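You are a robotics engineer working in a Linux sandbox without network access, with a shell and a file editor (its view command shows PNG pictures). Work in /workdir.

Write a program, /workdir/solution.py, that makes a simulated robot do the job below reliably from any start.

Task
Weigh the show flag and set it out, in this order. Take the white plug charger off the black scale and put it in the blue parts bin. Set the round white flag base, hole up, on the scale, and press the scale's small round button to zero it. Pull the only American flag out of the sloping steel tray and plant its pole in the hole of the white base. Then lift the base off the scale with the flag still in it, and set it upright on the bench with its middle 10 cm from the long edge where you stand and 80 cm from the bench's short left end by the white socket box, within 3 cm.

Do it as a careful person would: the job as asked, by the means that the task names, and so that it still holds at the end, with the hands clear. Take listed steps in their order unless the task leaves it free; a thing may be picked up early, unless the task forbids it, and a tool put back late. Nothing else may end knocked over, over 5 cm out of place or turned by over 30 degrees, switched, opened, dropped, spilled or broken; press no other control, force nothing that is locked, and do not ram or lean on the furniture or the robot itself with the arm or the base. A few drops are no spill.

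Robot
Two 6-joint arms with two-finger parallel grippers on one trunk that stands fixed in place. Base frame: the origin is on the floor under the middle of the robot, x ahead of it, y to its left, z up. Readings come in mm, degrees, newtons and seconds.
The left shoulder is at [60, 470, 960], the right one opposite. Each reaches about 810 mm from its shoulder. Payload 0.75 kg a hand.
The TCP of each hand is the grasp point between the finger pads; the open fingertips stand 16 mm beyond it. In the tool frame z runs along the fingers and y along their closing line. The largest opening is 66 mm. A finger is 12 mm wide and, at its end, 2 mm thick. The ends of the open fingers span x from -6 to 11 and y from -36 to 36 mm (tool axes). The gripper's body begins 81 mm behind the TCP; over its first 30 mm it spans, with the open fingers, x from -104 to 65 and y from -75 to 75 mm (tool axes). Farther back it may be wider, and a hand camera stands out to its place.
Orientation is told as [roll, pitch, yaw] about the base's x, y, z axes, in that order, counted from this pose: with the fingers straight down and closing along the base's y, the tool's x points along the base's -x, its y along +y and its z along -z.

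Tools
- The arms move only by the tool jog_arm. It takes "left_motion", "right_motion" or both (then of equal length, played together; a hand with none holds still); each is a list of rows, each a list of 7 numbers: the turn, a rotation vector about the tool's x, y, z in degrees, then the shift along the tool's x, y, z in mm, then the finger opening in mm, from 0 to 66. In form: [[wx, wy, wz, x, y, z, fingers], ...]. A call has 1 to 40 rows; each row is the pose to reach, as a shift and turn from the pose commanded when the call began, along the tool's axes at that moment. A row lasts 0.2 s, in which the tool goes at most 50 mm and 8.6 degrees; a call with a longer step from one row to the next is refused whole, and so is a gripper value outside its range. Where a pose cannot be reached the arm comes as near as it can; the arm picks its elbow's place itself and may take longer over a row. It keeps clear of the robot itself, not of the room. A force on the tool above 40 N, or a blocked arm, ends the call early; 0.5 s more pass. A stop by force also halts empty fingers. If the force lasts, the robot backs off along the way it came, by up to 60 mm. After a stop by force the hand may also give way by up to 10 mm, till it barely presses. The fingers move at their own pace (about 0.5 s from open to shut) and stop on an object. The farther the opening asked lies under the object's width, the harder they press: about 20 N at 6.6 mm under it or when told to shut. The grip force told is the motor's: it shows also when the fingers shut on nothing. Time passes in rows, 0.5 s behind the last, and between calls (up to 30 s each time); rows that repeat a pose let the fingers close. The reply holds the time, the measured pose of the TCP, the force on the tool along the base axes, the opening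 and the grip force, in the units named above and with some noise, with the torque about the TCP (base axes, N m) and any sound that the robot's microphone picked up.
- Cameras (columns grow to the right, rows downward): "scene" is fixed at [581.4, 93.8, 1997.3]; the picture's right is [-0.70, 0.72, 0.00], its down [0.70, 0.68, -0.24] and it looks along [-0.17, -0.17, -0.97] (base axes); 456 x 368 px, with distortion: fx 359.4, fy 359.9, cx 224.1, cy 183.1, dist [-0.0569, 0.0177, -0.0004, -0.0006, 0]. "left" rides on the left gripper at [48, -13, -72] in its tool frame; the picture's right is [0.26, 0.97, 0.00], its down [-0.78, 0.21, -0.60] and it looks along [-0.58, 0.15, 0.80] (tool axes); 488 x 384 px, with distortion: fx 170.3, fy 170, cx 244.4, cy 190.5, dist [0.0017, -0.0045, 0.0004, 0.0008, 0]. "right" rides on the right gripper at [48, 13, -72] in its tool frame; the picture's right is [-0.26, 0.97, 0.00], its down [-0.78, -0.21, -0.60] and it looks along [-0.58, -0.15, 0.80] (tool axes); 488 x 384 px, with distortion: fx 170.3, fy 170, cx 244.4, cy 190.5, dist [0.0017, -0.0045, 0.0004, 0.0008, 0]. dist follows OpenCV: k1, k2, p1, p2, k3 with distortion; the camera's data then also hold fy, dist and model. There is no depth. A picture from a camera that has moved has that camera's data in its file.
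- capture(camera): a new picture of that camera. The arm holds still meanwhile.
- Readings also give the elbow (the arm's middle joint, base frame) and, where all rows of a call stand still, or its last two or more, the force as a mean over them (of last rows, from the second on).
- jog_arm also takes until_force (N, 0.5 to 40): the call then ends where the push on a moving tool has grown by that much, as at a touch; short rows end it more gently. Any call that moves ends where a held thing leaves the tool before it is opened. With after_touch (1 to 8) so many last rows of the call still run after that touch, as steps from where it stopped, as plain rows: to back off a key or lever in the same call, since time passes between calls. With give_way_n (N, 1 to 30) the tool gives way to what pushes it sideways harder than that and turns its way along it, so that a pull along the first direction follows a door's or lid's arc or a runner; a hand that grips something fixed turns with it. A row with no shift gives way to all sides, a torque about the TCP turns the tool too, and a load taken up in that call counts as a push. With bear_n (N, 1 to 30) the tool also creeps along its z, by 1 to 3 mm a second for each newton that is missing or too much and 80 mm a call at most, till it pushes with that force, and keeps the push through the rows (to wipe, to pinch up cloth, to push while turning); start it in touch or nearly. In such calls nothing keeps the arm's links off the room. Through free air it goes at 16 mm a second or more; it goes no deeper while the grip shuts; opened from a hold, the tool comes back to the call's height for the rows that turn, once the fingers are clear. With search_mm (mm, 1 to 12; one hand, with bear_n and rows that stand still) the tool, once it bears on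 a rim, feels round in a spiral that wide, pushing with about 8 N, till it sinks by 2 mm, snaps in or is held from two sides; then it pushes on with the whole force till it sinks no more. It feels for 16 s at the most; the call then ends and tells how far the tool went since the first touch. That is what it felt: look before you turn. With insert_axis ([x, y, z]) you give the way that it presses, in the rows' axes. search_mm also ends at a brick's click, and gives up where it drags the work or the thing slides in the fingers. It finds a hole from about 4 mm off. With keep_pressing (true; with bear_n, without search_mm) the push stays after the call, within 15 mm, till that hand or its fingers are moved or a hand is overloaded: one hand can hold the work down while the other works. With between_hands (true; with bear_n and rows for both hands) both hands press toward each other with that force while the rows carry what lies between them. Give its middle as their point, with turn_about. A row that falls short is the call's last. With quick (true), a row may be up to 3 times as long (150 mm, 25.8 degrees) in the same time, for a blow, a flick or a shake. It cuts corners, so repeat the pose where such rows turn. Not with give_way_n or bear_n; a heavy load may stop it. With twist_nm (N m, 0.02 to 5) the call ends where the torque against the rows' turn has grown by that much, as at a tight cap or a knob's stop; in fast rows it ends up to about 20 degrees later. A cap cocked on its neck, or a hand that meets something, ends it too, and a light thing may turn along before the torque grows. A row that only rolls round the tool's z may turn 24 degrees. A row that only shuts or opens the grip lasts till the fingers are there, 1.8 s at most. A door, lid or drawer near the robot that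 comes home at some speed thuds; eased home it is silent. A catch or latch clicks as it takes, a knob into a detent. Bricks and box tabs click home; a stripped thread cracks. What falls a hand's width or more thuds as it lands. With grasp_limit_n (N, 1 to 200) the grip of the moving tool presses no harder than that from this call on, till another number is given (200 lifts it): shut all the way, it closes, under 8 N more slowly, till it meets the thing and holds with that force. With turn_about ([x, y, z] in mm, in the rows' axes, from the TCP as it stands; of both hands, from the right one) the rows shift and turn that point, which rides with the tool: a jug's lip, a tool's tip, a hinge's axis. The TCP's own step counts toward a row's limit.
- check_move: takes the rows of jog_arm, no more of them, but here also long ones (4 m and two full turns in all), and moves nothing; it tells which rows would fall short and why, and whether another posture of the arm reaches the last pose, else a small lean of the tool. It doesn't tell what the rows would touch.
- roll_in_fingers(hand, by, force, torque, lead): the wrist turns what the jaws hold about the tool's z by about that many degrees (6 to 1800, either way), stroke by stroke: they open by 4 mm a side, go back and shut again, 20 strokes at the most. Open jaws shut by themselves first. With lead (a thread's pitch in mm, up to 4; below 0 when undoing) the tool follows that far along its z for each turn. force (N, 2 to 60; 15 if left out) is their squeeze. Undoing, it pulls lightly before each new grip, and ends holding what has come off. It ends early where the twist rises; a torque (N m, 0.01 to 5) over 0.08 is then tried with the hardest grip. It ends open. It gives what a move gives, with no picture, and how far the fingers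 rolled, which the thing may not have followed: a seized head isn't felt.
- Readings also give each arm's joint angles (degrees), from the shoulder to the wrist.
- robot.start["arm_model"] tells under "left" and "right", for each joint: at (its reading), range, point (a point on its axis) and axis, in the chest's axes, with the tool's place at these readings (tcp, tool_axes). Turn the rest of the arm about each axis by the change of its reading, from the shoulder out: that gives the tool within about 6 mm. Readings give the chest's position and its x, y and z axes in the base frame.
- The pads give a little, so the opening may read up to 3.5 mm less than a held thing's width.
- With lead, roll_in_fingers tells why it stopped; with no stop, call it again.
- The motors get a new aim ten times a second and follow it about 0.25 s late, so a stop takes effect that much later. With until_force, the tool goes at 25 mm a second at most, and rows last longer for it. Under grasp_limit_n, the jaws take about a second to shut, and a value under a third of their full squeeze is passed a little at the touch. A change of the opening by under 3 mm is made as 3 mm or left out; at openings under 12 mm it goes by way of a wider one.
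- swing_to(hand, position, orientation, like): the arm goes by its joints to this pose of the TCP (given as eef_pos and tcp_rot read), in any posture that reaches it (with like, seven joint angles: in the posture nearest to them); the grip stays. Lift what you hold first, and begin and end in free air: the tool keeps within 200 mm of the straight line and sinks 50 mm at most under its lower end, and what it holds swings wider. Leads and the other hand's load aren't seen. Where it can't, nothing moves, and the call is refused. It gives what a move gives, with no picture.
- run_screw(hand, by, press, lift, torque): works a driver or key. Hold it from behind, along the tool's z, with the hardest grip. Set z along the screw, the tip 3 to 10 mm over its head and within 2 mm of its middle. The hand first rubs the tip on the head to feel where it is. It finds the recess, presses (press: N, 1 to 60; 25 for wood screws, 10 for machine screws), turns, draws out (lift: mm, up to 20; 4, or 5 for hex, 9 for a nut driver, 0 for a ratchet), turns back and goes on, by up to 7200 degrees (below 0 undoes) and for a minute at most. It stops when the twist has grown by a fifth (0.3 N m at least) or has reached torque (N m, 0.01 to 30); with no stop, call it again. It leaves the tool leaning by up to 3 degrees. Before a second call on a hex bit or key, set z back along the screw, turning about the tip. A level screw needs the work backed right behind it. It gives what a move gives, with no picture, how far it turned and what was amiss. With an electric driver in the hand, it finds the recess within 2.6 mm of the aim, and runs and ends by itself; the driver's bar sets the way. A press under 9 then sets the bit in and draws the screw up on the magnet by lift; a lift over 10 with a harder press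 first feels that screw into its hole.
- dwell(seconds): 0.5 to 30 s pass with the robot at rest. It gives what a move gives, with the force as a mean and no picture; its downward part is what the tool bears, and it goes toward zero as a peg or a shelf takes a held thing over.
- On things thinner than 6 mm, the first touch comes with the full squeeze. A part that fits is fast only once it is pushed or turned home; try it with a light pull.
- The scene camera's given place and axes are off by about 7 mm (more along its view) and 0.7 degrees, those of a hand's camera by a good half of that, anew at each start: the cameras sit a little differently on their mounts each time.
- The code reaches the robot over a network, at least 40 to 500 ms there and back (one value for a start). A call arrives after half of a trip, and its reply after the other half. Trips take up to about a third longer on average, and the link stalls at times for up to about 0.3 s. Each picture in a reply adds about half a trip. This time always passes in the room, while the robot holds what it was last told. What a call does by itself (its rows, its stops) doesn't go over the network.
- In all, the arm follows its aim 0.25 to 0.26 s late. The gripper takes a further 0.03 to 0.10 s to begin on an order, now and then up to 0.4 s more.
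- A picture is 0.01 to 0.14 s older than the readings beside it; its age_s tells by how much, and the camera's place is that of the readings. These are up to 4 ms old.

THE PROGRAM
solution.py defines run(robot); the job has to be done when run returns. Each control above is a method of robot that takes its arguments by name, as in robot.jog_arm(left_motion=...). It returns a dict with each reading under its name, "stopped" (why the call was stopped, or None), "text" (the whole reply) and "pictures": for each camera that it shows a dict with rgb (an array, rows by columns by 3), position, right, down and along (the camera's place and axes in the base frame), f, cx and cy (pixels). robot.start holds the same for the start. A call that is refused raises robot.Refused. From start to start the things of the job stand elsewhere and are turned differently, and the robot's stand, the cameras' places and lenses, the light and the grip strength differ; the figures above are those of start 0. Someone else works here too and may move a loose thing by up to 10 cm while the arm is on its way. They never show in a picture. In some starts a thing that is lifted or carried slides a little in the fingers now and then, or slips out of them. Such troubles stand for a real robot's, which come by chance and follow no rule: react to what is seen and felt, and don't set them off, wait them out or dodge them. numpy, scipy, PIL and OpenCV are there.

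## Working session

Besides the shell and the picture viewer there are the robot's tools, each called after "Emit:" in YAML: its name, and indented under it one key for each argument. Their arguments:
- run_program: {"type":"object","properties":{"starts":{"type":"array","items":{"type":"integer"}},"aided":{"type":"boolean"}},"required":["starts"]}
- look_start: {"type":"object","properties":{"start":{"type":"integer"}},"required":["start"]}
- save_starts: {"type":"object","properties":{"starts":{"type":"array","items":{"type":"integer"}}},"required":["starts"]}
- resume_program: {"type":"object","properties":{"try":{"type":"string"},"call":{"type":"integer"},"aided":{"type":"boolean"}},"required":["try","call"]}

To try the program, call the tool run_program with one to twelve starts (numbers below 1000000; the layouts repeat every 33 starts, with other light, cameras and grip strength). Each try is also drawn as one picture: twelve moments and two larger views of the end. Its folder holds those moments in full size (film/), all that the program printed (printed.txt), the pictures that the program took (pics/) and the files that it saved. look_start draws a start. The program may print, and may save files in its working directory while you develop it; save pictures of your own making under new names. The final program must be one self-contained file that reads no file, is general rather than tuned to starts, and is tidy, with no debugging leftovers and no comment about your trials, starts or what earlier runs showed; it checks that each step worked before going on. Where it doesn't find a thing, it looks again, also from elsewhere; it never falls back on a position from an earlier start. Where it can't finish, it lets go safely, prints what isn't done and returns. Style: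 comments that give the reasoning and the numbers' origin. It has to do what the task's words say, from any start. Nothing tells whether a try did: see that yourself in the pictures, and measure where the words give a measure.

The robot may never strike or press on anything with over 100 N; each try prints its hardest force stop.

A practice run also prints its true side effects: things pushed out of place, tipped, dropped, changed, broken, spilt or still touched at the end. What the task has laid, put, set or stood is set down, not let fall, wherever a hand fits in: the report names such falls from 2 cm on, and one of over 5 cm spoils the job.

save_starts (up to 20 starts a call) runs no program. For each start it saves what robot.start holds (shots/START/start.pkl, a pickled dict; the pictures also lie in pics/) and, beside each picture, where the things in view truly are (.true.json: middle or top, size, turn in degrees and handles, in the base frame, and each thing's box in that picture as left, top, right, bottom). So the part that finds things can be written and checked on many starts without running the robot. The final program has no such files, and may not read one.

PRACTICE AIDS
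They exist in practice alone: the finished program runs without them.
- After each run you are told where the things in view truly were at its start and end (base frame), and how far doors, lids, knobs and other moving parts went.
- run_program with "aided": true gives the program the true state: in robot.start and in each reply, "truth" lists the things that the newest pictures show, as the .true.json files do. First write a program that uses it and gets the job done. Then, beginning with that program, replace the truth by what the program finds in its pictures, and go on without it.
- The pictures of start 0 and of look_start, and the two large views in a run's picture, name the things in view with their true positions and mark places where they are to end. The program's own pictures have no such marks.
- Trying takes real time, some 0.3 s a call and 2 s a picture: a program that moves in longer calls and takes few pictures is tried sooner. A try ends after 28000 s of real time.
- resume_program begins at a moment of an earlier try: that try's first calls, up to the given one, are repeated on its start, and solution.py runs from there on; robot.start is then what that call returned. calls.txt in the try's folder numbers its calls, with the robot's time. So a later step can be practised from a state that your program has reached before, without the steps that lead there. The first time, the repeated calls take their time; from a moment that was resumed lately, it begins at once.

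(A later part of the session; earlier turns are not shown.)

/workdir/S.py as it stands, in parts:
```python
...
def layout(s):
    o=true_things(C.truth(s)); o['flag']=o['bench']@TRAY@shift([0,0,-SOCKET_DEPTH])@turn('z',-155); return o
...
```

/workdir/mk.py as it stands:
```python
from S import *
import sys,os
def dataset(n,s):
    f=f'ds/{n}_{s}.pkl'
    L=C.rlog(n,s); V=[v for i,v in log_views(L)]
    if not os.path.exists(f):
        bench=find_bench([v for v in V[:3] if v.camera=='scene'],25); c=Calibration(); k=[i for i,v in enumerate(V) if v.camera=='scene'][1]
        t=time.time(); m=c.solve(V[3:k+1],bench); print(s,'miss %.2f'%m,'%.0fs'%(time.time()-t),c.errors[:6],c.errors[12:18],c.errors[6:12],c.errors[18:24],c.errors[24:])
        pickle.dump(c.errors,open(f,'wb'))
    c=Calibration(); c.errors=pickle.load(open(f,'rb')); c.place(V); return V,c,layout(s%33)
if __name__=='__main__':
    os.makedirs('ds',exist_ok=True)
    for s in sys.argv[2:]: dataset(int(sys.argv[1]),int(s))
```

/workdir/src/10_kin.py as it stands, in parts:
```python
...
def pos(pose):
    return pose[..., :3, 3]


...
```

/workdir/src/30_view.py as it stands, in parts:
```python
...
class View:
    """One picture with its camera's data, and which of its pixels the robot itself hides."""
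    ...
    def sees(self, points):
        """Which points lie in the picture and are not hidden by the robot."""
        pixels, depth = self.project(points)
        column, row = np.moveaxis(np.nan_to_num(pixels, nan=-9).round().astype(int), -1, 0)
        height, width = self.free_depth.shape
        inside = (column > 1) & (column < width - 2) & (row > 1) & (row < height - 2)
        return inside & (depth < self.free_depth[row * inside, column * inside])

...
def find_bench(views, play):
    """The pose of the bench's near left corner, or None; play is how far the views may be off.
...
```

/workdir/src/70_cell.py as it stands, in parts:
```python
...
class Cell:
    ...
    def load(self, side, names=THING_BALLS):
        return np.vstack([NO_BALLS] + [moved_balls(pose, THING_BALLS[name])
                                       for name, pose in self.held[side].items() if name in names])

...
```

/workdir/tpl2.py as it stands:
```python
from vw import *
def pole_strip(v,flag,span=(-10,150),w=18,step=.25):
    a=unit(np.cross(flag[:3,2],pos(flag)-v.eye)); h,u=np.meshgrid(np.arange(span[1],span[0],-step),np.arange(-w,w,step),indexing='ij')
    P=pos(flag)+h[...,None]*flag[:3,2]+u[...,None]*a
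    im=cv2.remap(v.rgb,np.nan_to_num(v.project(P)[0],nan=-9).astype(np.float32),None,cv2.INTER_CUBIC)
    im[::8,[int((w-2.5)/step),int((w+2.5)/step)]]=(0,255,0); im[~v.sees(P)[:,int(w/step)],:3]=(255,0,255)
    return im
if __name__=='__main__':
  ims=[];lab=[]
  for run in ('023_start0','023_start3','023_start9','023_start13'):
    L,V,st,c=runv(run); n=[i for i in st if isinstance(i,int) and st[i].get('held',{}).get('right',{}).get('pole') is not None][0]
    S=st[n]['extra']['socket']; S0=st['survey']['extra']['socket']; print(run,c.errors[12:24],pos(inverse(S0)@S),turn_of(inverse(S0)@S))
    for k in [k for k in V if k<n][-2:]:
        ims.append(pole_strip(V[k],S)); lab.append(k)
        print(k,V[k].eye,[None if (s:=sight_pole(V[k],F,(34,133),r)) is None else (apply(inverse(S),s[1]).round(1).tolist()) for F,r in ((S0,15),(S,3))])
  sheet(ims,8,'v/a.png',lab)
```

```bash
cd /workdir && cat src/90_job.py; cat tsi2.py; cat tb.py; ls; ls shots | wc -l
```

```text
# ---------------------------------------------------------------------------------------------
# The job
# ---------------------------------------------------------------------------------------------

class Job(FlagBearer):
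    """The steps of the task. Each can be begun again after a setback, and ends with a check."""

    def __init__(self, robot):
        super().__init__(robot)
        self.views = []

    def survey(self):
        """Finds the bench and the things on it, and calibrates the arms on the way."""
        if self.bench is None:
            self.bench = find_bench([self.view("scene")], 25)
        if self.bench is None:
            self.bench = find_bench([self.view(camera) for camera in ("scene", *SIDES)], 40)
        if self.bench is None:
            raise Setback("the bench is not to be seen")
        self.things = {}
        for side in ("right", "left"):
            self.park(OTHER[side])
            for pose in self.survey_poses(side, 10):
                self.travel(side, pose, (50, 35, 20))
                self.views.append(self.view(side))
        # The goal is measured from the bench's left end, which shows well only from high above.
        corner = [self.look_at(["left"], pos(self.bench @ shift([x, 0, 0])), 330, (0, 10, 20, 30), 400) for x in (60, 330)]
        self.park("left")
        self.views.append(self.view("scene"))
        if self.link.calibration.solve(self.views, self.bench) > 1.5:
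            raise Setback("the pictures do not agree with each other")
        self.link.calibration.place(corner)
        bench = trim_bench(self.views + corner, self.bench)
        if bench is None:
            raise Setback("the bench's edges are not to be seen")
        self.bench = bench
        middle = pos(self.bench @ shift([220, -640, 0]))
        for name in APPEARANCES:
            if not self.search(name, self.views[-21:], middle, [220, 360]):
                self.things = {}
                raise Setback(f"the {name} is not to be seen")
        self.socket = self.bench @ TRAY @ shift(-SOCKET_DEPTH * UP) @ turn("z", -151)
        self.note_flag(self.socket)

    def bin_places(self):
        x, yaw, tip = combos([-22, -10, 0, 10, 22], np.arange(0, 360, 15), [-20, 0, 20])
        poses = self.things["bin"] @ shift(np.c_[x, 0 * x, 20 + 0.4 * abs(tip)]) @ turn("z", yaw) @ turn("y", tip)
        return Destination(poses, abs(tip) / 20, 65)

    def charger_in_bin(self):
        place = self.things["bin"]
        view = self.look_at(SIDES, pos(place), 130, (0, 15))
        self.refit("bin", [view])
        area = white_area(view, apply(place, level_grid((-62, 62), (-42, 42), 25, 1)))
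        print('white', area)  # DEV
        return area > 700       # its narrow side is 42 x 24 mm

    def charger_to_bin(self):
        self.watch()
        self.bring(charger_handling(), self.bin_places(), "bin")
        if not self.charger_in_bin():
            self.lost.add("charger")
            raise Setback("the charger is not in the bin")
        del self.things["charger"]

    def pan_places(self):
        x, y = combos([-22, 0], [-22, 0, 22])
        spots = self.things["scale"] @ shift(PAN + np.c_[x, y, 0 * x])
        planting = [self.planting_strain(side, spots[:, None] @ pole_grips(LOW_GRIP)).min(1) + extra
                    for side, extra in (("right", 0), ("left", 4))]     # the left hand needs a handover
        costs = np.minimum(np.min(planting, 0), 20) + np.hypot(x, y) / 60
        return Destination((spots[:, None] @ HEADINGS).reshape(-1, 4, 4), np.repeat(costs, len(HEADINGS)), 30)

    def base_to_scale(self):
        self.watch()
        side = self.bring(base_handling(False), self.pan_places(), "scale")
        if not self.refit("base", [self.view(side)]):
            self.look_for("base")
        if np.abs(apply(inverse(self.things["scale"]), [pos(self.things["base"])])[0] - PAN).max() > 45:
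            raise Setback("the base does not stand on the scale's pan")

    def shows_zero(self, side):
        """Whether the scale's display reads zero; glare may hide it, so it looks from several directions."""
        views = [self.view(side)]
        while True:
            self.refit("scale", views[-1:])
            print('zero', zero_likeness(views[-1], self.things["scale"]))  # DEV
            if zero_likeness(views[-1], self.things["scale"]) > 0.7:        # other numbers score under 0.5
                return True
            if len(views) == 4:
                return False
            views.append(self.look_at([side], pos(self.things["scale"] @ shift(DISPLAY)), 80, size=30,
                                      unlike=[view.eye for view in views[1:]]))

    def zero_scale(self):
        """Presses the button with shut fingers, as upright as the reach allows, and harder till it works."""
        self.watch()
        azimuth, tilt, roll = combos(np.arange(0, 360, 15), [0, 15, 30, 45], [0, 90, 180, 270])
        tips = np.c_[1.5 + 5 * np.cos(np.radians(roll)) * (tilt > 0), 0 * tilt, 16 + 0 * tilt]      # the lowest corner
        tools = self.things["scale"] @ shift(BUTTON + 4 * UP) @ aim(azimuth, tilt, roll) @ shift(-tips)
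        costs = np.array([self.space(side, gap=0, planning=True).line_strain(tools, 45 * UP) + tilt / 15 for side in SIDES])
        if not np.isfinite(costs).any():
            raise Setback("no hand can reach the scale's button")
        side, best = cheapest(self.varied(costs))
        side, tool = SIDES[side], tools[best]
        arm = self.arms[side]
        self.park(OTHER[side])
        clicks = self.link.clicks
        for force in (8, 16, 28):
            arm.fingers(0)
            self.travel(side, raised(tool, 45))
            tool = self.make_sure(side, "scale") @ tool
            arm.settle(tool, 1.5)
            arm.press(force, 60)
            arm.fingers(WIDE)
            self.link.call("dwell", seconds=2)      # the display is slow
            if self.shows_zero(side):
                return
        if self.link.clicks == clicks:
            raise Setback("the scale does not go to zero")
        print("The scale's button clicked, but its display could not be read.")

    def plant_flag(self):
        self.watch()
        if self.socket is not None:
            if not self.holder("pole"):
                self.grip_in_socket()
            self.draw_out()
        side = self.holder("pole")
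        if side:
            tools = self.things["base"] @ HEADINGS @ inverse(self.held[side]["pole"])
            if not np.isfinite(self.planting_strain(side, tools)).any():
                self.hand_over(side)
                side = OTHER[side]
            self.insert_pole(side)
            arm = self.arms[side]
            arm.fingers(POLE_OPENING)
            self.detach(side)
            arm.glide(backed(arm.pose, HOVER))
        self.link.call("dwell", seconds=4)      # the scale weighs the flag with no hand on it
        self.confirm_flag(OTHER[side or "left"])

    def goal_places(self):
        """The goal and spots round it, for when something is in the way; with any heading that leaves the cloth free."""
        x, y = combos([-12, 0, 12], [-12, 0, 12])
        poses = (self.bench @ shift(GOAL + np.c_[x, y, 0 * x]))[:, None] @ HEADINGS
        costs = 3 * self.crowding(poses, ("base", *FLAG)) + np.hypot(x, y)[:, None] / 6
        return Destination(poses.reshape(-1, 4, 4), costs.ravel(), 30)

    def set_out(self):
        self.watch()
        goal = pos(self.bench @ shift(GOAL))
        if self.holder("base") or np.linalg.norm(pos(self.things["base"]) - goal) > 20:
            self.confirm_flag(self.bring(base_handling(True), self.goal_places()))
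        print('goal miss', pos(self.things["base"]) - goal)  # DEV
        if np.linalg.norm(pos(self.things["base"]) - goal) > 20:     # the task allows 30; the rest is for errors
            raise Setback("the base does not stand at its goal")

    def clear_hands(self):
        """Sets down on a free spot whatever a step that failed has left in a hand, and parks the arms."""
        for side in SIDES:
            if held := self.held[side]:
                poses = (shift(self.free_spots(held))[:, None] @ HEADINGS[::3]).reshape(-1, 4, 4)
                way = charger_handling() if "charger" in held else base_handling("pole" in held)
                if way.names[0] not in held:        # a flag by itself is laid flat
                    way = replace(way, names=FLAG, width=POLE_WIDTH, release=POLE_OPENING, round=False)
                    poses = raised(poses, 22) @ aim(0, -25) @ held["pole"]
                self.set_down(side, way, Destination(poses, 3 * self.crowding(poses, way.names), 30))
        if self.bench is not None:
            for side in SIDES:
                self.park(side)

    def persist(self, step, tries=6):
        """Does a step, beginning it again after each setback; tells whether it was done in the end."""
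        for self.setbacks in range(tries):
            try:
                if self.setbacks:
                    self.recover()
                step()
                return True
            except (Setback, ValueError) as setback:        # the latter from a fit with too little to go by
                print(f"Setback: {setback}.")
        return False


def run(robot):
    job = Job(robot)
    steps = [(job.survey, "finding the things"),
             (job.charger_to_bin, "putting the charger into the bin"),
             (job.base_to_scale, "setting the base on the scale"),
             (job.zero_scale, "zeroing the scale"),
             (job.plant_flag, "planting the flag in the base"),
             (job.set_out, "setting the base with the flag at its place on the bench")]
    while steps and job.persist(steps[0][0]):
        _mark(job, steps[0][0].__name__)  # DEV
        steps.pop(0)
    if not job.persist(job.clear_hands):
        steps.append((job.clear_hands, "letting go and taking the hands clear"))
    print("Not done: " + "; ".join(words for _, words in steps) + "." if steps else "The job is done.")
from tpl2 import *
def state_at(st,k): return st[max(j for j in st if isinstance(j,int) and j<k)]
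def pose_at(L,c,k,side):
    r=[r for n,_,r in L[:k] if 'left_eef_pos' in r][-1]
    return tool_at(side,joints_for(side,read_pose(r,side))+c.joint_errors(side))
def holder(s): return next((h for h in SIDES if 'pole' in s['held'][h]),None)
def hub_best(v,base):
    across=unit(np.cross(UP,pos(base)-v.eye)); b,s=max((fit_hub(v,shift(a*across)@base) for a in (0,-5,5)),key=lambda f:f[1]); return '%.2f(%.1f,%.1f)'%(s,(pos(b)-pos(base))@across,b[2,3]-base[2,3])
if __name__=='__main__':
  for run in sys.argv[1:]:
    L,V,st,c=runv(run); n=0; ims=[];lab=[]
    for k in V:
        s=state_at(st,k); side=holder(s)
        if not side or V[k].camera!=side or k+1 not in V: continue
        flag=pose_at(L,c,k,side)@s['held'][side]['pole']; base=s['things']['base']; h=flag[2,3]-base[2,3]-32
        n+=1
        if n>14: break
        print(run,k,'foot %.0f'%h,[hub_best(V[j],base) for j in (k,k+1)],[sight_pole(V[j],flag,(max(-h,0)+5,133),8) is not None for j in (k,k+1)],'%.0f'%np.linalg.norm(V[k+1].eye-pos(base)))
from mk import *
for s in [0,2,9,11,20,23]:
    V,c,o=dataset(10,s); print(s,pos(o['bench']),pos(find_bench(V,5))-pos(o['bench']))
V,c,o=dataset(10,11); x,y,_=pos(o['bench'])
g=level_grid((x-100,x+850),(y-250,y+250),790,2.5)
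vs=sorted(V,key=lambda v:-v.sees(g).mean())[:5]
V,c,o=dataset(10,0); x,y,_=pos(o['bench'])
g2=level_grid((x-100,x+850),(y-250,y+250),790,2.5)
vs2=sorted(V,key=lambda v:-v.sees(g2).mean())[:5]
show(vs,g,'v/a.png',5);show(vs2,g2,'v/b.png',5)
cv2.imwrite('v/a.png',np.vstack([cv2.imread('v/a.png'),cv2.imread('v/b.png')]))
S.py
allthings.py
ba1.py
ba2.py
ba3.py
ba5.pkl
bak
build.py
cal1.py
cal8.pkl
common.py
dev
ds
ed.py
feas.py
feas2.py
fr.py
mk.py
p5.pkl
p5b.pkl
pics
runs
sheet.py
shots
solution.py
src
start0
tab.py
tb.py
tbc.py
tbin.py
tc.py
tc2.py
tc3.py
tc4.py
tcreep.py
td.py
tdeep.py
tdeep2.py
tdisp.py
tent.py
tf.py
tf2.py
tf3.py
tfe2.py
tfe3.py
tfe4.py
tfe5.py
tfeas.py
tft.py
tg.py
tgr.py
tgr2.py
tgr3.py
th.py
th2.py
th3.py
tl.py
tl2.py
tmask.py
tmoved.py
tms.py
tmv.py
tmv2.py
toff.py
tp.py
tp2.py
tpf.py
tpk.py
tpk2.py
tpl.py
tpl2.py
tpy.py
tpy2.py
tq.py
ts.py
ts2.py
tshape.py
tsi.py
tsi2.py
tsl2.py
tslip.py
tstop.py
tsw.py
twh.py
v
vw.py
40
```

```bash
cd /workdir && ls shots; ls shots/0 shots/0/pics; cat S.py tpl2.py toff.py; cat dev/log.py dev/state.py; cat vw.py; ls runs | tail -30
```

```text
0
1
10
11
12
13
14
15
16
17
18
19
2
20
21
22
23
24
25
26
27
28
29
3
30
31
32
33
34
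35
36
37
38
39
4
5
6
7
8
9
shots/0:
pics
start.pkl

shots/0/pics:
000_left.json
000_left.png
000_left.true.json
000_right.json
000_right.png
000_right.true.json
000_scene.json
000_scene.png
000_scene.true.json
"""dev: load the source parts into one namespace"""
import glob
for _f in sorted(glob.glob('/workdir/src/[0-9]*.py')):
    exec(compile(open(_f).read(),_f,'exec'))
import common as C, pickle, time
from sheet import sheet
np.set_printoptions(precision=2,suppress=True,linewidth=200)
def true_things(T):
    """poses of the things from a truth dict name->entry"""
    o={}
    if 'demo bench' in T:
        b=T['demo bench']['top']; o['bench']=shift([b[0]-375,b[1]+685,790.])
    if 'kitchen scale pan' in T:
        t=T['kitchen scale pan']; o['scale']=shift([*t['top'][:2],790])@turn('z',t['yaw']+90)@shift([-18,0,0])
    if 'plug charger' in T:
        t=T['plug charger']; o['charger']=shift(np.array(t['centre'])-[0,0,12])@turn('z',t['yaw'])@shift([-8.5,0,0])
    if 'flag desk stand' in T:
        t=T['flag desk stand']; o['base']=shift(np.array(t['centre'])-[0,0,16])
    if 'parts bin' in T:
        t=T['parts bin']; o['bin']=shift([*t['centre'][:2],790])@turn('z',t['yaw']+90)
    return o
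def layout(s):
    o=true_things(C.truth(s)); o['flag']=o['bench']@TRAY@shift([0,0,-SOCKET_DEPTH])@turn('z',-155); return o
def log_views(L):
    """(index, View) of all pictures in a log"""
    last=L[0][2]; V=[(0,View(c,p,last)) for c,p in last['pictures'].items()]
    for i,(nm,k,r) in enumerate(L[1:],1):
        if nm=='capture': V.append((i,View(k['camera'],r['pictures'][k['camera']],last)))
        elif 'left_eef_pos' in r: last=r
    return V
def tdict(r):
    T={}
    for t in r.get('truth',[]):
        if t['name']=='flag cloth' and t['centre'][2]<1000: continue
        T.setdefault(t['name'],t)
    return T
def show(views,grid,out,cols=4,k=1):
    ims=[]
    for v in views:
        c=v.look_up(grid); im=np.nan_to_num(np.exp(c)-8).clip(0,255); im=(255*(im/255)**.7).astype(np.uint8)[::-1,::-1]
        ims.append(np.ascontiguousarray(cv2.resize(im,None,fx=k,fy=k,interpolation=cv2.INTER_CUBIC)))
    sheet(ims,cols,out)
from vw import *
def pole_strip(v,flag,span=(-10,150),w=18,step=.25):
    a=unit(np.cross(flag[:3,2],pos(flag)-v.eye)); h,u=np.meshgrid(np.arange(span[1],span[0],-step),np.arange(-w,w,step),indexing='ij')
    P=pos(flag)+h[...,None]*flag[:3,2]+u[...,None]*a
    im=cv2.remap(v.rgb,np.nan_to_num(v.project(P)[0],nan=-9).astype(np.float32),None,cv2.INTER_CUBIC)
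    im[::8,[int((w-2.5)/step),int((w+2.5)/step)]]=(0,255,0); im[~v.sees(P)[:,int(w/step)],:3]=(255,0,255)
    return im
if __name__=='__main__':
  ims=[];lab=[]
  for run in ('023_start0','023_start3','023_start9','023_start13'):
    L,V,st,c=runv(run); n=[i for i in st if isinstance(i,int) and st[i].get('held',{}).get('right',{}).get('pole') is not None][0]
    S=st[n]['extra']['socket']; S0=st['survey']['extra']['socket']; print(run,c.errors[12:24],pos(inverse(S0)@S),turn_of(inverse(S0)@S))
    for k in [k for k in V if k<n][-2:]:
        ims.append(pole_strip(V[k],S)); lab.append(k)
        print(k,V[k].eye,[None if (s:=sight_pole(V[k],F,(34,133),r)) is None else (apply(inverse(S),s[1]).round(1).tolist()) for F,r in ((S0,15),(S,3))])
  sheet(ims,8,'v/a.png',lab)
from tsi2 import *
class FakeRobot:
    class Refused(Exception): pass
    def __init__(s,r): s.start=r
def job_at(run,key):
    L,V,st,c=runv(run); s=st[key]
    k=key if isinstance(key,int) else [j for j in st if isinstance(j,int) and st[j] is s][0]
    r=[r for n,_,r in L[:k+1] if 'left_eef_pos' in r][-1]
    job=Job(FakeRobot(r)); job.link.calibration.errors=s['err']; job.bench=s['bench']; job.things=dict(s['things']); job.held={a:dict(b) for a,b in s['held'].items()}; vars(job).update(s['extra'])
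    for sd,a in job.arms.items(): a.gap,a.command,a.command_known,a.lag_trim=s['arms'][sd]
    return job
if __name__=='__main__':
    job=job_at('031_start30',59)
    for n,p in job.things.items(): print(n,pos(p),bearing(p[:3,0]))
    print('bench',pos(job.bench))
    way=charger_handling(); dest=job.bin_places()
    guises=job.things['charger']@way.guises
    for side in SIDES:
        print(side,'take',(job.site_strain(side,way,guises,30,True)+way.penalties[:,None]).min(0).reshape(2,6,2).round(1).tolist())
        print(side,'set',job.setting_costs(side,way,dest).min(0).reshape(2,6,2).round(1).tolist())
    print(len(job.free_spots(way.names)))
    so=job.stopovers(way,dest); print(len(so.poses), np.unique(pos(so.poses),axis=0))
    for side in SIDES: print(side,job.setting_costs(side,way,so).min(0,initial=np.inf).reshape(2,6,2).round(1).tolist())
import pickle as _pk, traceback as _tb, time as _tm
class _Logger:
    def __init__(s, robot):
        s._r = robot; s.start = robot.start; s.Refused = robot.Refused; s.log = [('start', None, robot.start)]; s.marks=[]
    def __getattr__(s, name):
        def f(**k):
            if _JOBS: _STATES[len(s.log)-1] = _state(_JOBS[0])
            r = getattr(s._r, name)(**k); s.log.append((name, k, r))
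            if r.get('stopped'): print('   [%d] STOP' % (len(s.log)-1), r['stopped'][:110])
            for line in r.get('text', '').split('\n'):
                if line.split(':')[0].replace('left', '').replace('right', '') not in ('t', '_eef_pos', '_tcp_rot', '_ft_force', '_wrist_torque', '_finger_gap', '_gripper_force', '_joint angles', '_elbow', 'chest position', 'chest axes', " joints allow a turn about the tool's z of", '') and name != 'capture':
                    if not (line.startswith(('stops so far', 'stopped in')) or 'mean' in line[:30]): print('   [%d] %s' % (len(s.log)-1, line[:200]))
            return r
        return f
_run = run
_JOBS = []
_init = Job.__init__
def _init2(self, robot): _init(self, robot); _JOBS.append(self)
Job.__init__ = _init2
def run(robot):
    np.set_printoptions(precision=2, suppress=True, linewidth=200)
    p = _Logger(robot); t0=_tm.process_time()
    try: _run(p)
    except Exception: print(_tb.format_exc()[-900:])
    finally:
        print('calls', len(p.log)-1, 'pics', sum(n=='capture' for n,_,_ in p.log), 'cpu %.0f' % (_tm.process_time()-t0))
        _pk.dump(p.log, open('log.pkl', 'wb')); _pk.dump(_STATES, open('states.pkl', 'wb'))
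def _state(job):
    return dict(err=job.link.calibration.errors.copy(), bench=job.bench, things=dict(job.things), held={s: dict(h) for s, h in job.held.items()},
                arms={s: (a.gap, a.command, a.command_known, a.lag_trim.copy()) for s, a in job.arms.items()},
                extra={k: (set(v) if isinstance(v, set) else v) for k, v in vars(job).items() if isinstance(v, (int, float, bool, str, set, tuple, np.ndarray, type(None)))})
def _restore(job, run, key):
    import pickle
    st = pickle.load(open(f'/workdir/runs/{run}/states.pkl', 'rb'))[key]
    job.link.calibration.errors = st['err']; job.bench = st['bench']; job.things = st['things']; job.held = st['held']; vars(job).update(st['extra'])
    for s, a in job.arms.items(): a.gap, a.command, a.command_known, a.lag_trim = st['arms'][s]
_STATES = {}
def _mark(job, name):
    import pickle
    n = len(job.link.robot.log) - 1
    _STATES[name] = _STATES[n] = _state(job)
    print('== [%d] %s' % (n, name))
from S import *
import sys,glob
def runv(run):
    d=sorted(glob.glob(f'/workdir/runs/{run}*'))[0]; L=pickle.load(open(d+'/log.pkl','rb')); st=pickle.load(open(d+'/states.pkl','rb')) if glob.glob(d+'/states.pkl') else {}
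    V=dict(log_views(L)[3:]); c=Calibration()
    if st: c.errors=list(st.values())[-1]['err']
    c.place(list(V.values())); return L,V,st,c
if __name__=='__main__':
    L,V,st,c=runv(sys.argv[1]); a,b=int(sys.argv[2]),int(sys.argv[3]); ks=[k for k in V if a<=k<=b]
    sheet([V[k].rgb for k in ks],4,'v/a.png',['%d %s'%(k,V[k].camera) for k in ks])
033_start2
033_start29
033_start30
033_start35
034_start17
034_start2
035_start2
036_start12
036_start18
036_start20
036_start28
036_start3
037_start2
038_start0
038_start11
038_start13
038_start16
039_start0
039_start11
039_start13
039_start8
040_start0
041_start100
041_start101
041_start102
041_start103
041_start104
041_start105
041_start106
041_start107
```

Emit:
save_starts:
  starts: [100,101,102,103,104,105,106,107,108,109,110,111,112,113,114,115,116,117,118,119]

```text
shots/100: start.pkl, pics/000_scene.true.json, pics/000_right.true.json, pics/000_left.true.json
shots/101: start.pkl, pics/000_scene.true.json, pics/000_right.true.json, pics/000_left.true.json
shots/102: start.pkl, pics/000_scene.true.json, pics/000_right.true.json, pics/000_left.true.json
shots/103: start.pkl, pics/000_scene.true.json, pics/000_right.true.json, pics/000_left.true.json
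shots/104: start.pkl, pics/000_scene.true.json, pics/000_right.true.json, pics/000_left.true.json
shots/105: start.pkl, pics/000_scene.true.json, pics/000_right.true.json, pics/000_left.true.json
shots/106: start.pkl, pics/000_scene.true.json, pics/000_right.true.json, pics/000_left.true.json
shots/107: start.pkl, pics/000_scene.true.json, pics/000_right.true.json, pics/000_left.true.json
shots/108: start.pkl, pics/000_scene.true.json, pics/000_right.true.json, pics/000_left.true.json
shots/109: start.pkl, pics/000_scene.true.json, pics/000_right.true.json, pics/000_left.true.json
shots/110: start.pkl, pics/000_scene.true.json, pics/000_right.true.json, pics/000_left.true.json
shots/111: start.pkl, pics/000_scene.true.json, pics/000_right.true.json, pics/000_left.true.json
shots/112: start.pkl, pics/000_scene.true.json, pics/000_right.true.json, pics/000_left.true.json
shots/113: start.pkl, pics/000_scene.true.json, pics/000_right.true.json, pics/000_left.true.json
shots/114: start.pkl, pics/000_scene.true.json, pics/000_right.true.json, pics/000_left.true.json
shots/115: start.pkl, pics/000_scene.true.json, pics/000_right.true.json, pics/000_left.true.json
shots/116: start.pkl, pics/000_scene.true.json, pics/000_right.true.json, pics/000_left.true.json
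shots/117: start.pkl, pics/000_scene.true.json, pics/000_right.true.json, pics/000_left.true.json
shots/118: start.pkl, pics/000_scene.true.json, pics/000_right.true.json, pics/000_left.true.json
shots/119: start.pkl, pics/000_scene.true.json, pics/000_right.true.json, pics/000_left.true.json
```

Emit:
save_starts:
  starts: [120,121,122,123,124,125,126,127,128,129,130,131,132,133,134,135,136,137,138,139]

```text
shots/120: start.pkl, pics/000_scene.true.json, pics/000_right.true.json, pics/000_left.true.json
shots/121: start.pkl, pics/000_scene.true.json, pics/000_right.true.json, pics/000_left.true.json
shots/122: start.pkl, pics/000_scene.true.json, pics/000_right.true.json, pics/000_left.true.json
shots/123: start.pkl, pics/000_scene.true.json, pics/000_right.true.json, pics/000_left.true.json
shots/124: start.pkl, pics/000_scene.true.json, pics/000_right.true.json, pics/000_left.true.json
shots/125: start.pkl, pics/000_scene.true.json, pics/000_right.true.json, pics/000_left.true.json
shots/126: start.pkl, pics/000_scene.true.json, pics/000_right.true.json, pics/000_left.true.json
shots/127: start.pkl, pics/000_scene.true.json, pics/000_right.true.json, pics/000_left.true.json
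shots/128: start.pkl, pics/000_scene.true.json, pics/000_right.true.json, pics/000_left.true.json
shots/129: start.pkl, pics/000_scene.true.json, pics/000_right.true.json, pics/000_left.true.json
shots/130: start.pkl, pics/000_scene.true.json, pics/000_right.true.json, pics/000_left.true.json
shots/131: start.pkl, pics/000_scene.true.json, pics/000_right.true.json, pics/000_left.true.json
shots/132: start.pkl, pics/000_scene.true.json, pics/000_right.true.json, pics/000_left.true.json
shots/133: start.pkl, pics/000_scene.true.json, pics/000_right.true.json, pics/000_left.true.json
shots/134: start.pkl, pics/000_scene.true.json, pics/000_right.true.json, pics/000_left.true.json
shots/135: start.pkl, pics/000_scene.true.json, pics/000_right.true.json, pics/000_left.true.json
shots/136: start.pkl, pics/000_scene.true.json, pics/000_right.true.json, pics/000_left.true.json
shots/137: start.pkl, pics/000_scene.true.json, pics/000_right.true.json, pics/000_left.true.json
shots/138: start.pkl, pics/000_scene.true.json, pics/000_right.true.json, pics/000_left.true.json
shots/139: start.pkl, pics/000_scene.true.json, pics/000_right.true.json, pics/000_left.true.json
```

Emit:
save_starts:
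  starts: [140,141,142,143,144,145,146,147,148,149,150,151,152,153,154,155,156,157,158,159]

```text
shots/140: start.pkl, pics/000_scene.true.json, pics/000_right.true.json, pics/000_left.true.json
shots/141: start.pkl, pics/000_scene.true.json, pics/000_right.true.json, pics/000_left.true.json
shots/142: start.pkl, pics/000_scene.true.json, pics/000_right.true.json, pics/000_left.true.json
shots/143: start.pkl, pics/000_scene.true.json, pics/000_right.true.json, pics/000_left.true.json
shots/144: start.pkl, pics/000_scene.true.json, pics/000_right.true.json, pics/000_left.true.json
shots/145: start.pkl, pics/000_scene.true.json, pics/000_right.true.json, pics/000_left.true.json
shots/146: start.pkl, pics/000_scene.true.json, pics/000_right.true.json, pics/000_left.true.json
shots/147: start.pkl, pics/000_scene.true.json, pics/000_right.true.json, pics/000_left.true.json
shots/148: start.pkl, pics/000_scene.true.json, pics/000_right.true.json, pics/000_left.true.json
shots/149: start.pkl, pics/000_scene.true.json, pics/000_right.true.json, pics/000_left.true.json
shots/150: start.pkl, pics/000_scene.true.json, pics/000_right.true.json, pics/000_left.true.json
shots/151: start.pkl, pics/000_scene.true.json, pics/000_right.true.json, pics/000_left.true.json
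shots/152: start.pkl, pics/000_scene.true.json, pics/000_right.true.json, pics/000_left.true.json
shots/153: start.pkl, pics/000_scene.true.json, pics/000_right.true.json, pics/000_left.true.json
shots/154: start.pkl, pics/000_scene.true.json, pics/000_right.true.json, pics/000_left.true.json
shots/155: start.pkl, pics/000_scene.true.json, pics/000_right.true.json, pics/000_left.true.json
shots/156: start.pkl, pics/000_scene.true.json, pics/000_right.true.json, pics/000_left.true.json
shots/157: start.pkl, pics/000_scene.true.json, pics/000_right.true.json, pics/000_left.true.json
shots/158: start.pkl, pics/000_scene.true.json, pics/000_right.true.json, pics/000_left.true.json
shots/159: start.pkl, pics/000_scene.true.json, pics/000_right.true.json, pics/000_left.true.json
```

Emit:
save_starts:
  starts: [160,161,162,163,164,165,166,167,168,169,170,171,172,173,174,175,176,177,178,179]

```text
shots/160: start.pkl, pics/000_scene.true.json, pics/000_right.true.json, pics/000_left.true.json
shots/161: start.pkl, pics/000_scene.true.json, pics/000_right.true.json, pics/000_left.true.json
shots/162: start.pkl, pics/000_scene.true.json, pics/000_right.true.json, pics/000_left.true.json
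shots/163: start.pkl, pics/000_scene.true.json, pics/000_right.true.json, pics/000_left.true.json
shots/164: start.pkl, pics/000_scene.true.json, pics/000_right.true.json, pics/000_left.true.json
shots/165: start.pkl, pics/000_scene.true.json, pics/000_right.true.json, pics/000_left.true.json
shots/166: start.pkl, pics/000_scene.true.json, pics/000_right.true.json, pics/000_left.true.json
shots/167: start.pkl, pics/000_scene.true.json, pics/000_right.true.json, pics/000_left.true.json
shots/168: start.pkl, pics/000_scene.true.json, pics/000_right.true.json, pics/000_left.true.json
shots/169: start.pkl, pics/000_scene.true.json, pics/000_right.true.json, pics/000_left.true.json
shots/170: start.pkl, pics/000_scene.true.json, pics/000_right.true.json, pics/000_left.true.json
shots/171: start.pkl, pics/000_scene.true.json, pics/000_right.true.json, pics/000_left.true.json
shots/172: start.pkl, pics/000_scene.true.json, pics/000_right.true.json, pics/000_left.true.json
shots/173: start.pkl, pics/000_scene.true.json, pics/000_right.true.json, pics/000_left.true.json
shots/174: start.pkl, pics/000_scene.true.json, pics/000_right.true.json, pics/000_left.true.json
shots/175: start.pkl, pics/000_scene.true.json, pics/000_right.true.json, pics/000_left.true.json
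shots/176: start.pkl, pics/000_scene.true.json, pics/000_right.true.json, pics/000_left.true.json
shots/177: start.pkl, pics/000_scene.true.json, pics/000_right.true.json, pics/000_left.true.json
shots/178: start.pkl, pics/000_scene.true.json, pics/000_right.true.json, pics/000_left.true.json
shots/179: start.pkl, pics/000_scene.true.json, pics/000_right.true.json, pics/000_left.true.json
```

```bash
cd /workdir && cat common.py sheet.py
```

```text
import pickle, json, cv2, numpy as np
from sheet import sheet
def load(s): return pickle.load(open(f'/workdir/shots/{s}/start.pkl','rb'))
def truth(s):
    T={}
    for c in ['scene','left','right']:
        for t in json.load(open(f'/workdir/shots/{s}/pics/000_{c}.true.json'))['things']:
            if t['name']=='flag cloth' and t['centre'][2]<1000: continue
            T.setdefault(t['name'],t)
    return T
def corner(s):
    b=truth(s)['demo bench']['top']; return np.array([b[0]-370,b[1]+680,790.])
def KD(p): return np.array([[p['f'],0,p['cx']],[0,p['fy'],p['cy']],[0,0,1.]]),np.array(p['dist'],float)
def Rc(p):
    R=np.array([p['right'],p['down'],p['along']],float); u,_,v=np.linalg.svd(R); return u@v
def proj(p,X):
    K,D=KD(p); Xc=(np.asarray(X,float).reshape(-1,3)-p['position'])@Rc(p).T
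    return cv2.projectPoints(Xc,np.zeros(3),np.zeros(3),K,D)[0].reshape(-1,2)
def ray(p,uv):
    K,D=KD(p); n=cv2.undistortPoints(np.asarray(uv,float).reshape(-1,1,2),K,D).reshape(-1,2)
    d=np.c_[n,np.ones(len(n))]@Rc(p); return d/np.linalg.norm(d,axis=1)[:,None]
def crop(im,c,r,k,grid=0,interp=cv2.INTER_CUBIC):
    x0,y0=int(c[0])-r,int(c[1])-r
    M=np.array([[k,0,-x0*k+(k-1)/2],[0,k,-y0*k+(k-1)/2]],float)
    o=cv2.warpAffine(im,M,(2*r*k,2*r*k),flags=interp)
    if grid:
        for x in range((x0//grid+1)*grid,x0+2*r,grid):
            X=int((x-x0)*k+(k-1)/2); cv2.line(o,(X,0),(X,8),(0,255,0),1); cv2.putText(o,str(x),(X+2,30),0,0.4,(0,255,0),1)
        for y in range((y0//grid+1)*grid,y0+2*r,grid):
            Y=int((y-y0)*k+(k-1)/2); cv2.line(o,(0,Y),(8,Y),(0,255,0),1); cv2.putText(o,str(y),(10,Y+4),0,0.4,(0,255,0),1)
    return o
import glob
def runlog(n):
    d=glob.glob(f'/workdir/runs/{n:03d}_*')[0]
    return pickle.load(open(d+'/log.pkl','rb'))
def ortho(p,x0,x1,y0,y1,res,z=790.,img=None):
    xs=np.arange(x0,x1,res); ys=np.arange(y0,y1,res)
    X,Y=np.meshgrid(xs,ys,indexing='ij')
    P=np.stack([X,Y,np.full_like(X,z,dtype=float)],-1)
    C=(P-p['position'])@Rc(p).T
    ok=C[...,2]>10; zz=np.where(ok,C[...,2],1)
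    x=C[...,0]/zz;y=C[...,1]/zz; r2=x*x+y*y; k1,k2,p1,p2,k3=p['dist']
    ok&=r2<4
    f=1+k1*r2+k2*r2*r2
    u=(x*f+2*p1*x*y+p2*(r2+2*x*x))*p['f']+p['cx']; v=(y*f+p1*(r2+2*y*y)+2*p2*x*y)*p['fy']+p['cy']
    u[~ok]=-10
    return cv2.remap(p['rgb'] if img is None else img,u.astype(np.float32),v.astype(np.float32),cv2.INTER_CUBIC)
def plot(series,out,w=620,h=300,cols=3,titles=None):
    ims=[]
    for k,ss in enumerate(series):
        im=np.full((h,w,3),255,np.uint8); A=np.concatenate([np.asarray(s,float) for s in ss]); lo,hi=A.min(),A.max(); hi+=1e-6
        for s,c in zip(ss,[(255,0,0),(0,0,255),(0,160,0),(0,0,0)]):
            s=np.asarray(s,float); P=np.c_[np.linspace(45,w-5,len(s)),h-10-(s-lo)/(hi-lo)*(h-30)].astype(np.int32)
            cv2.polylines(im,[P],False,c,1,cv2.LINE_AA)
            for q in P: cv2.circle(im,tuple(map(int,q)),1,c,-1)
        for v in np.linspace(lo,hi,6): cv2.putText(im,'%.2f'%v,(0,int(h-8-(v-lo)/(hi-lo)*(h-30))),0,0.38,(0,0,0),1)
        if titles: cv2.putText(im,str(titles[k]),(w//2,14),0,0.5,(0,0,0),1)
        ims.append(im)
    sheet(ims,cols,out)
def rlog(n,s): return pickle.load(open(f'/workdir/runs/{n:03d}_start{s}/log.pkl','rb'))
import pickle, sys, cv2, numpy as np
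def sheet(ims, cols, out, labels=None):
    h=max(i.shape[0] for i in ims); w=max(i.shape[1] for i in ims)
    rows=(len(ims)+cols-1)//cols
    S=np.zeros((rows*h,cols*w,3),np.uint8)
    for k,im in enumerate(ims):
        im=im.copy()
        if im.ndim==2: im=np.dstack([im]*3)
        if labels: cv2.putText(im,str(labels[k]),(4,16),0,0.55,(255,255,0),2)
        S[k//cols*h:k//cols*h+im.shape[0],k%cols*w:k%cols*w+im.shape[1]]=im
    cv2.imwrite(out,S[...,::-1])
if __name__=='__main__':
    cam=sys.argv[1]; ss=[int(a) for a in sys.argv[3:]]
    sheet([pickle.load(open(f'shots/{s}/start.pkl','rb'))['pictures'][cam]['rgb'] for s in ss],4,sys.argv[2],ss)
```

```bash
cd /workdir && export OMP_NUM_THREADS=1 && cat > tb2.py <<'E'
from S import *
import sys
def startviews(s):
    r=C.load(s); return {c:View(c,p,r) for c,p in r['pictures'].items()}
ALL=list(range(40))+list(range(100,180))
if __name__=='__main__':
  bad=[]
  for s in ALL:
    V=startviews(s); t=pos(layout(s)['bench']); b=find_bench([V['scene']],25); b3=find_bench(list(V.values()),40)
    e=None if b is None else (pos(b)-t)[:2].round(); e3=None if b3 is None else (pos(b3)-t)[:2].round()
    v=V['scene']; left=v.sees(t+np.linspace([0,0,0],[750,0,0],50)).mean(); right=v.sees(t+np.linspace([300,-1370,0],[750,-1370,0],50)).mean(); far=v.sees(t+np.linspace([750,0,0],[750,-1370,0],50)).mean();near=v.sees(t+np.linspace([0,0,0],[0,-900,0],50)).mean()
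    flag='' if e is not None and np.abs(e).max()<25 else '  <<<<'
    if flag or left<.2: print(s,t[:2],e,e3,'left %.2f right %.2f far %.2f near %.2f'%(left,right,far,near),flag)
E
time python tb2.py
```

```text
0 [335. 845.] [  8. -30.] [  8. -70.] left 0.00 right 0.88 far 0.32 near 0.90   <<<<
1 [335. 645.] [-2. -2.] [-2. -2.] left 0.10 right 1.00 far 0.76 near 0.76 
2 [335. 745.] [-25. -25.] [-25. -22.] left 0.86 right 1.00 far 0.12 near 1.00   <<<<
4 [385. 695.] [ -2. -12.] [-2. 20.] left 0.00 right 0.88 far 0.00 near 0.70 
6 [335. 645.] [-12. -30.] [-12.  22.] left 0.68 right 0.38 far 0.10 near 1.00   <<<<
7 [335. 645.] [  5. -20.] [  5. -10.] left 0.00 right 1.00 far 0.84 near 0.72 
8 [335. 745.] [  8. -22.] [  8. -58.] left 0.00 right 0.74 far 0.40 near 0.84 
10 [335. 745.] [-28. -20.] [-28. -28.] left 0.00 right 1.00 far 0.74 near 0.68   <<<<
11 [285. 395.] [-25.   5.] [-25. -28.] left 0.00 right 1.00 far 0.76 near 0.70   <<<<
12 [335. 645.] [ 15. -12.] [ 12. -52.] left 0.00 right 0.80 far 0.62 near 0.76 
13 [285. 395.] [  2. -28.] [ 10. -25.] left 0.00 right 1.00 far 0.66 near 0.74   <<<<
14 [335. 545.] [ 18. -28.] [18. 12.] left 0.00 right 0.62 far 0.46 near 0.80   <<<<
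15 [385. 595.] [-18. -28.] [-20.   0.] left 0.00 right 0.66 far 0.28 near 0.96   <<<<
16 [335. 745.] [  2. -15.] [  2. -35.] left 0.00 right 1.00 far 0.68 near 0.70 
17 [385. 695.] [ -8. -25.] [ -8. -52.] left 0.00 right 0.86 far 0.40 near 0.72   <<<<
18 [335. 645.] [-10.  10.] [-10.  10.] left 0.00 right 1.00 far 0.86 near 0.70 
19 [335. 745.] [ 5. -5.] [  5. -30.] left 0.00 right 1.00 far 0.56 near 0.78 
20 [385. 795.] [-20. -32.] [-15. -32.] left 0.26 right 0.72 far 0.26 near 1.00   <<<<
22 [385. 795.] [-25.  22.] [-25. -30.] left 0.28 right 0.88 far 0.20 near 1.00   <<<<
26 [385. 795.] [ -5. -42.] [-18.   8.] left 0.52 right 1.00 far 0.02 near 1.00   <<<<
27 [385. 695.] [  5. -22.] [  5. -22.] left 0.00 right 1.00 far 0.84 near 0.70 
32 [335. 745.] [-22. -10.] [-22. -10.] left 0.00 right 1.00 far 0.60 near 0.74 
35 [335. 745.] [-15. -25.] [-15. -58.] left 0.28 right 1.00 far 0.48 near 0.88   <<<<
37 [385. 695.] [-20. -22.] [-20. -50.] left 0.14 right 1.00 far 0.80 near 0.74 
38 [335. 745.] [-8. -8.] [-8. -8.] left 0.00 right 1.00 far 0.68 near 0.80 
100 [335. 645.] [  2. -20.] [ 0. 20.] left 0.12 right 1.00 far 0.78 near 0.74 
101 [335. 745.] [ 10. -30.] [10.  2.] left 0.12 right 1.00 far 0.92 near 0.78   <<<<
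102 [335. 745.] [  2. -60.] [  2. -58.] left 0.00 right 0.54 far 0.02 near 0.84   <<<<
103 [385. 695.] [-18. -12.] [-18. -45.] left 0.14 right 0.74 far 0.30 near 1.00 
104 [335. 745.] [0. 2.] [ 0. 42.] left 0.06 right 0.66 far 0.22 near 1.00 
105 [335. 645.] [-18. -20.] [-20.   0.] left 0.00 right 0.98 far 0.62 near 0.80 
106 [335. 645.] [-12.  32.] [-12.  35.] left 0.52 right 1.00 far 1.00 near 0.96   <<<<
108 [335. 445.] [ -5. -30.] [ -2. -12.] left 0.00 right 0.80 far 0.40 near 0.78   <<<<
109 [335. 745.] [-15. -12.] [-15. -12.] left 0.00 right 0.92 far 0.64 near 0.66 
110 [285. 395.] [-15. -12.] [-15. -30.] left 0.00 right 1.00 far 0.84 near 0.68 
111 [335. 645.] [ -8. -30.] [-8. 10.] left 0.58 right 1.00 far 0.36 near 1.00   <<<<
112 [285. 395.] [-10.  -5.] [-10.  -5.] left 0.00 right 0.68 far 0.22 near 0.74 
113 [335. 545.] [-15. -22.] [-15.  15.] left 0.00 right 1.00 far 0.86 near 0.74 
114 [385. 595.] [-25.   5.] [-25.   5.] left 0.00 right 0.98 far 0.56 near 0.76   <<<<
116 [385. 695.] [  8. -35.] [  8. -45.] left 0.00 right 0.58 far 0.10 near 0.78   <<<<
117 [335. 645.] [ 2. -5.] [ 5. -5.] left 0.04 right 0.68 far 0.30 near 1.00 
119 [385. 795.] [-12.  -2.] [-15. -42.] left 0.00 right 1.00 far 0.68 near 0.74 
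121 [385. 795.] [-12. -22.] [-12. -25.] left 0.00 right 1.00 far 0.80 near 0.74 
122 [335. 545.] [-15. -12.] [-15. -15.] left 0.00 right 0.38 far 0.04 near 0.78 
123 [335. 645.] [-12. -60.] [  2. -22.] left 0.42 right 0.90 far 0.40 near 1.00   <<<<
128 [385. 595.] [ -8. -28.] [-5. -8.] left 0.00 right 0.46 far 0.00 near 0.76   <<<<
130 [335. 645.] [-2.  5.] [-2. 10.] left 0.12 right 1.00 far 0.80 near 0.78 
132 [335. 845.] [-12.   5.] [-12. -35.] left 0.00 right 1.00 far 0.70 near 0.72 
134 [335. 745.] [-10. -30.] [-10. -40.] left 0.00 right 0.64 far 0.18 near 0.96   <<<<
135 [335. 745.] [-8.  0.] [-8. -8.] left 0.00 right 1.00 far 0.76 near 0.78 
136 [385. 695.] [ -5. -20.] [-5.  0.] left 0.14 right 1.00 far 0.76 near 0.80 
137 [335. 745.] [-15. -50.] [-15.   5.] left 0.76 right 0.92 far 0.00 near 1.00   <<<<
138 [335. 645.] [ -8. -28.] [ -8. -50.] left 0.00 right 1.00 far 0.72 near 0.78   <<<<
141 [335. 445.] [ -8. -22.] [ -5. -15.] left 0.00 right 1.00 far 0.78 near 0.60 
142 [335. 745.] [ -2. -25.] [ -2. -20.] left 0.00 right 1.00 far 0.78 near 0.70   <<<<
143 [285. 395.] [ -5. -68.] [ -5. -28.] left 0.58 right 0.90 far 0.56 near 1.00   <<<<
144 [335. 645.] [-18. -30.] [-20. -68.] left 0.00 right 1.00 far 0.82 near 0.72   <<<<
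146 [335. 545.] [  0. -10.] [0. 5.] left 0.00 right 0.86 far 0.42 near 0.78 
147 [385. 595.] [ -5. -12.] [-5.  0.] left 0.00 right 1.00 far 0.88 near 0.78 
148 [335. 745.] [-30.  -2.] [-30.   0.] left 0.00 right 0.30 far 0.00 near 0.78   <<<<
149 [385. 695.] [  8. -42.] [  5. -52.] left 0.34 right 0.86 far 0.34 near 1.00   <<<<
151 [335. 745.] [-10. -38.] [-18. -78.] left 0.00 right 1.00 far 0.64 near 0.74   <<<<
154 [385. 795.] [-20. -12.] [-20. -22.] left 0.00 right 1.00 far 0.78 near 0.70 
157 [335. 645.] [-15.  10.] [-15.  22.] left 0.00 right 1.00 far 0.82 near 0.80 
158 [385. 795.] [  5. -50.] [  5. -62.] left 0.00 right 0.50 far 0.00 near 0.82   <<<<
160 [335. 445.] [ 5. -8.] [5. 5.] left 0.00 right 1.00 far 0.78 near 0.60 
161 [385. 595.] [ -5. -35.] [ -8. -12.] left 0.26 right 0.78 far 0.34 near 1.00   <<<<
163 [335. 645.] [  8. -28.] [5. 0.] left 0.28 right 1.00 far 0.78 near 0.74   <<<<
164 [335. 745.] [-5.  8.] [-5. 10.] left 0.08 right 1.00 far 0.80 near 0.74 
165 [335. 845.] [-25. -20.] [-30. -55.] left 0.00 right 0.26 far 0.00 near 0.90   <<<<
168 [335. 745.] [  0. -50.] [  2. -10.] left 0.00 right 1.00 far 0.84 near 0.76   <<<<
170 [335. 745.] [ -8. -38.] [ 2. 15.] left 0.54 right 0.78 far 0.14 near 1.00   <<<<
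171 [335. 645.] [  2. -10.] [-20.  -5.] left 0.00 right 1.00 far 0.80 near 0.72 
173 [335. 745.] [-22. -15.] [-20.   0.] left 0.00 right 0.52 far 0.36 near 0.82 
174 [335. 445.] [  0. -20.] [ 0. -5.] left 0.12 right 1.00 far 0.78 near 0.66 
176 [285. 395.] [-2.  5.] [ -5. -22.] left 0.04 right 1.00 far 0.40 near 0.70 
177 [335. 645.] [-10. -25.] [-10.  12.] left 0.48 right 1.00 far 0.44 near 1.00   <<<<
178 [285. 395.] [-10. -20.] [  8. -32.] left 0.00 right 1.00 far 0.70 near 0.50 
real	0m42.604s
user	0m35.493s
sys	0m7.795s
```

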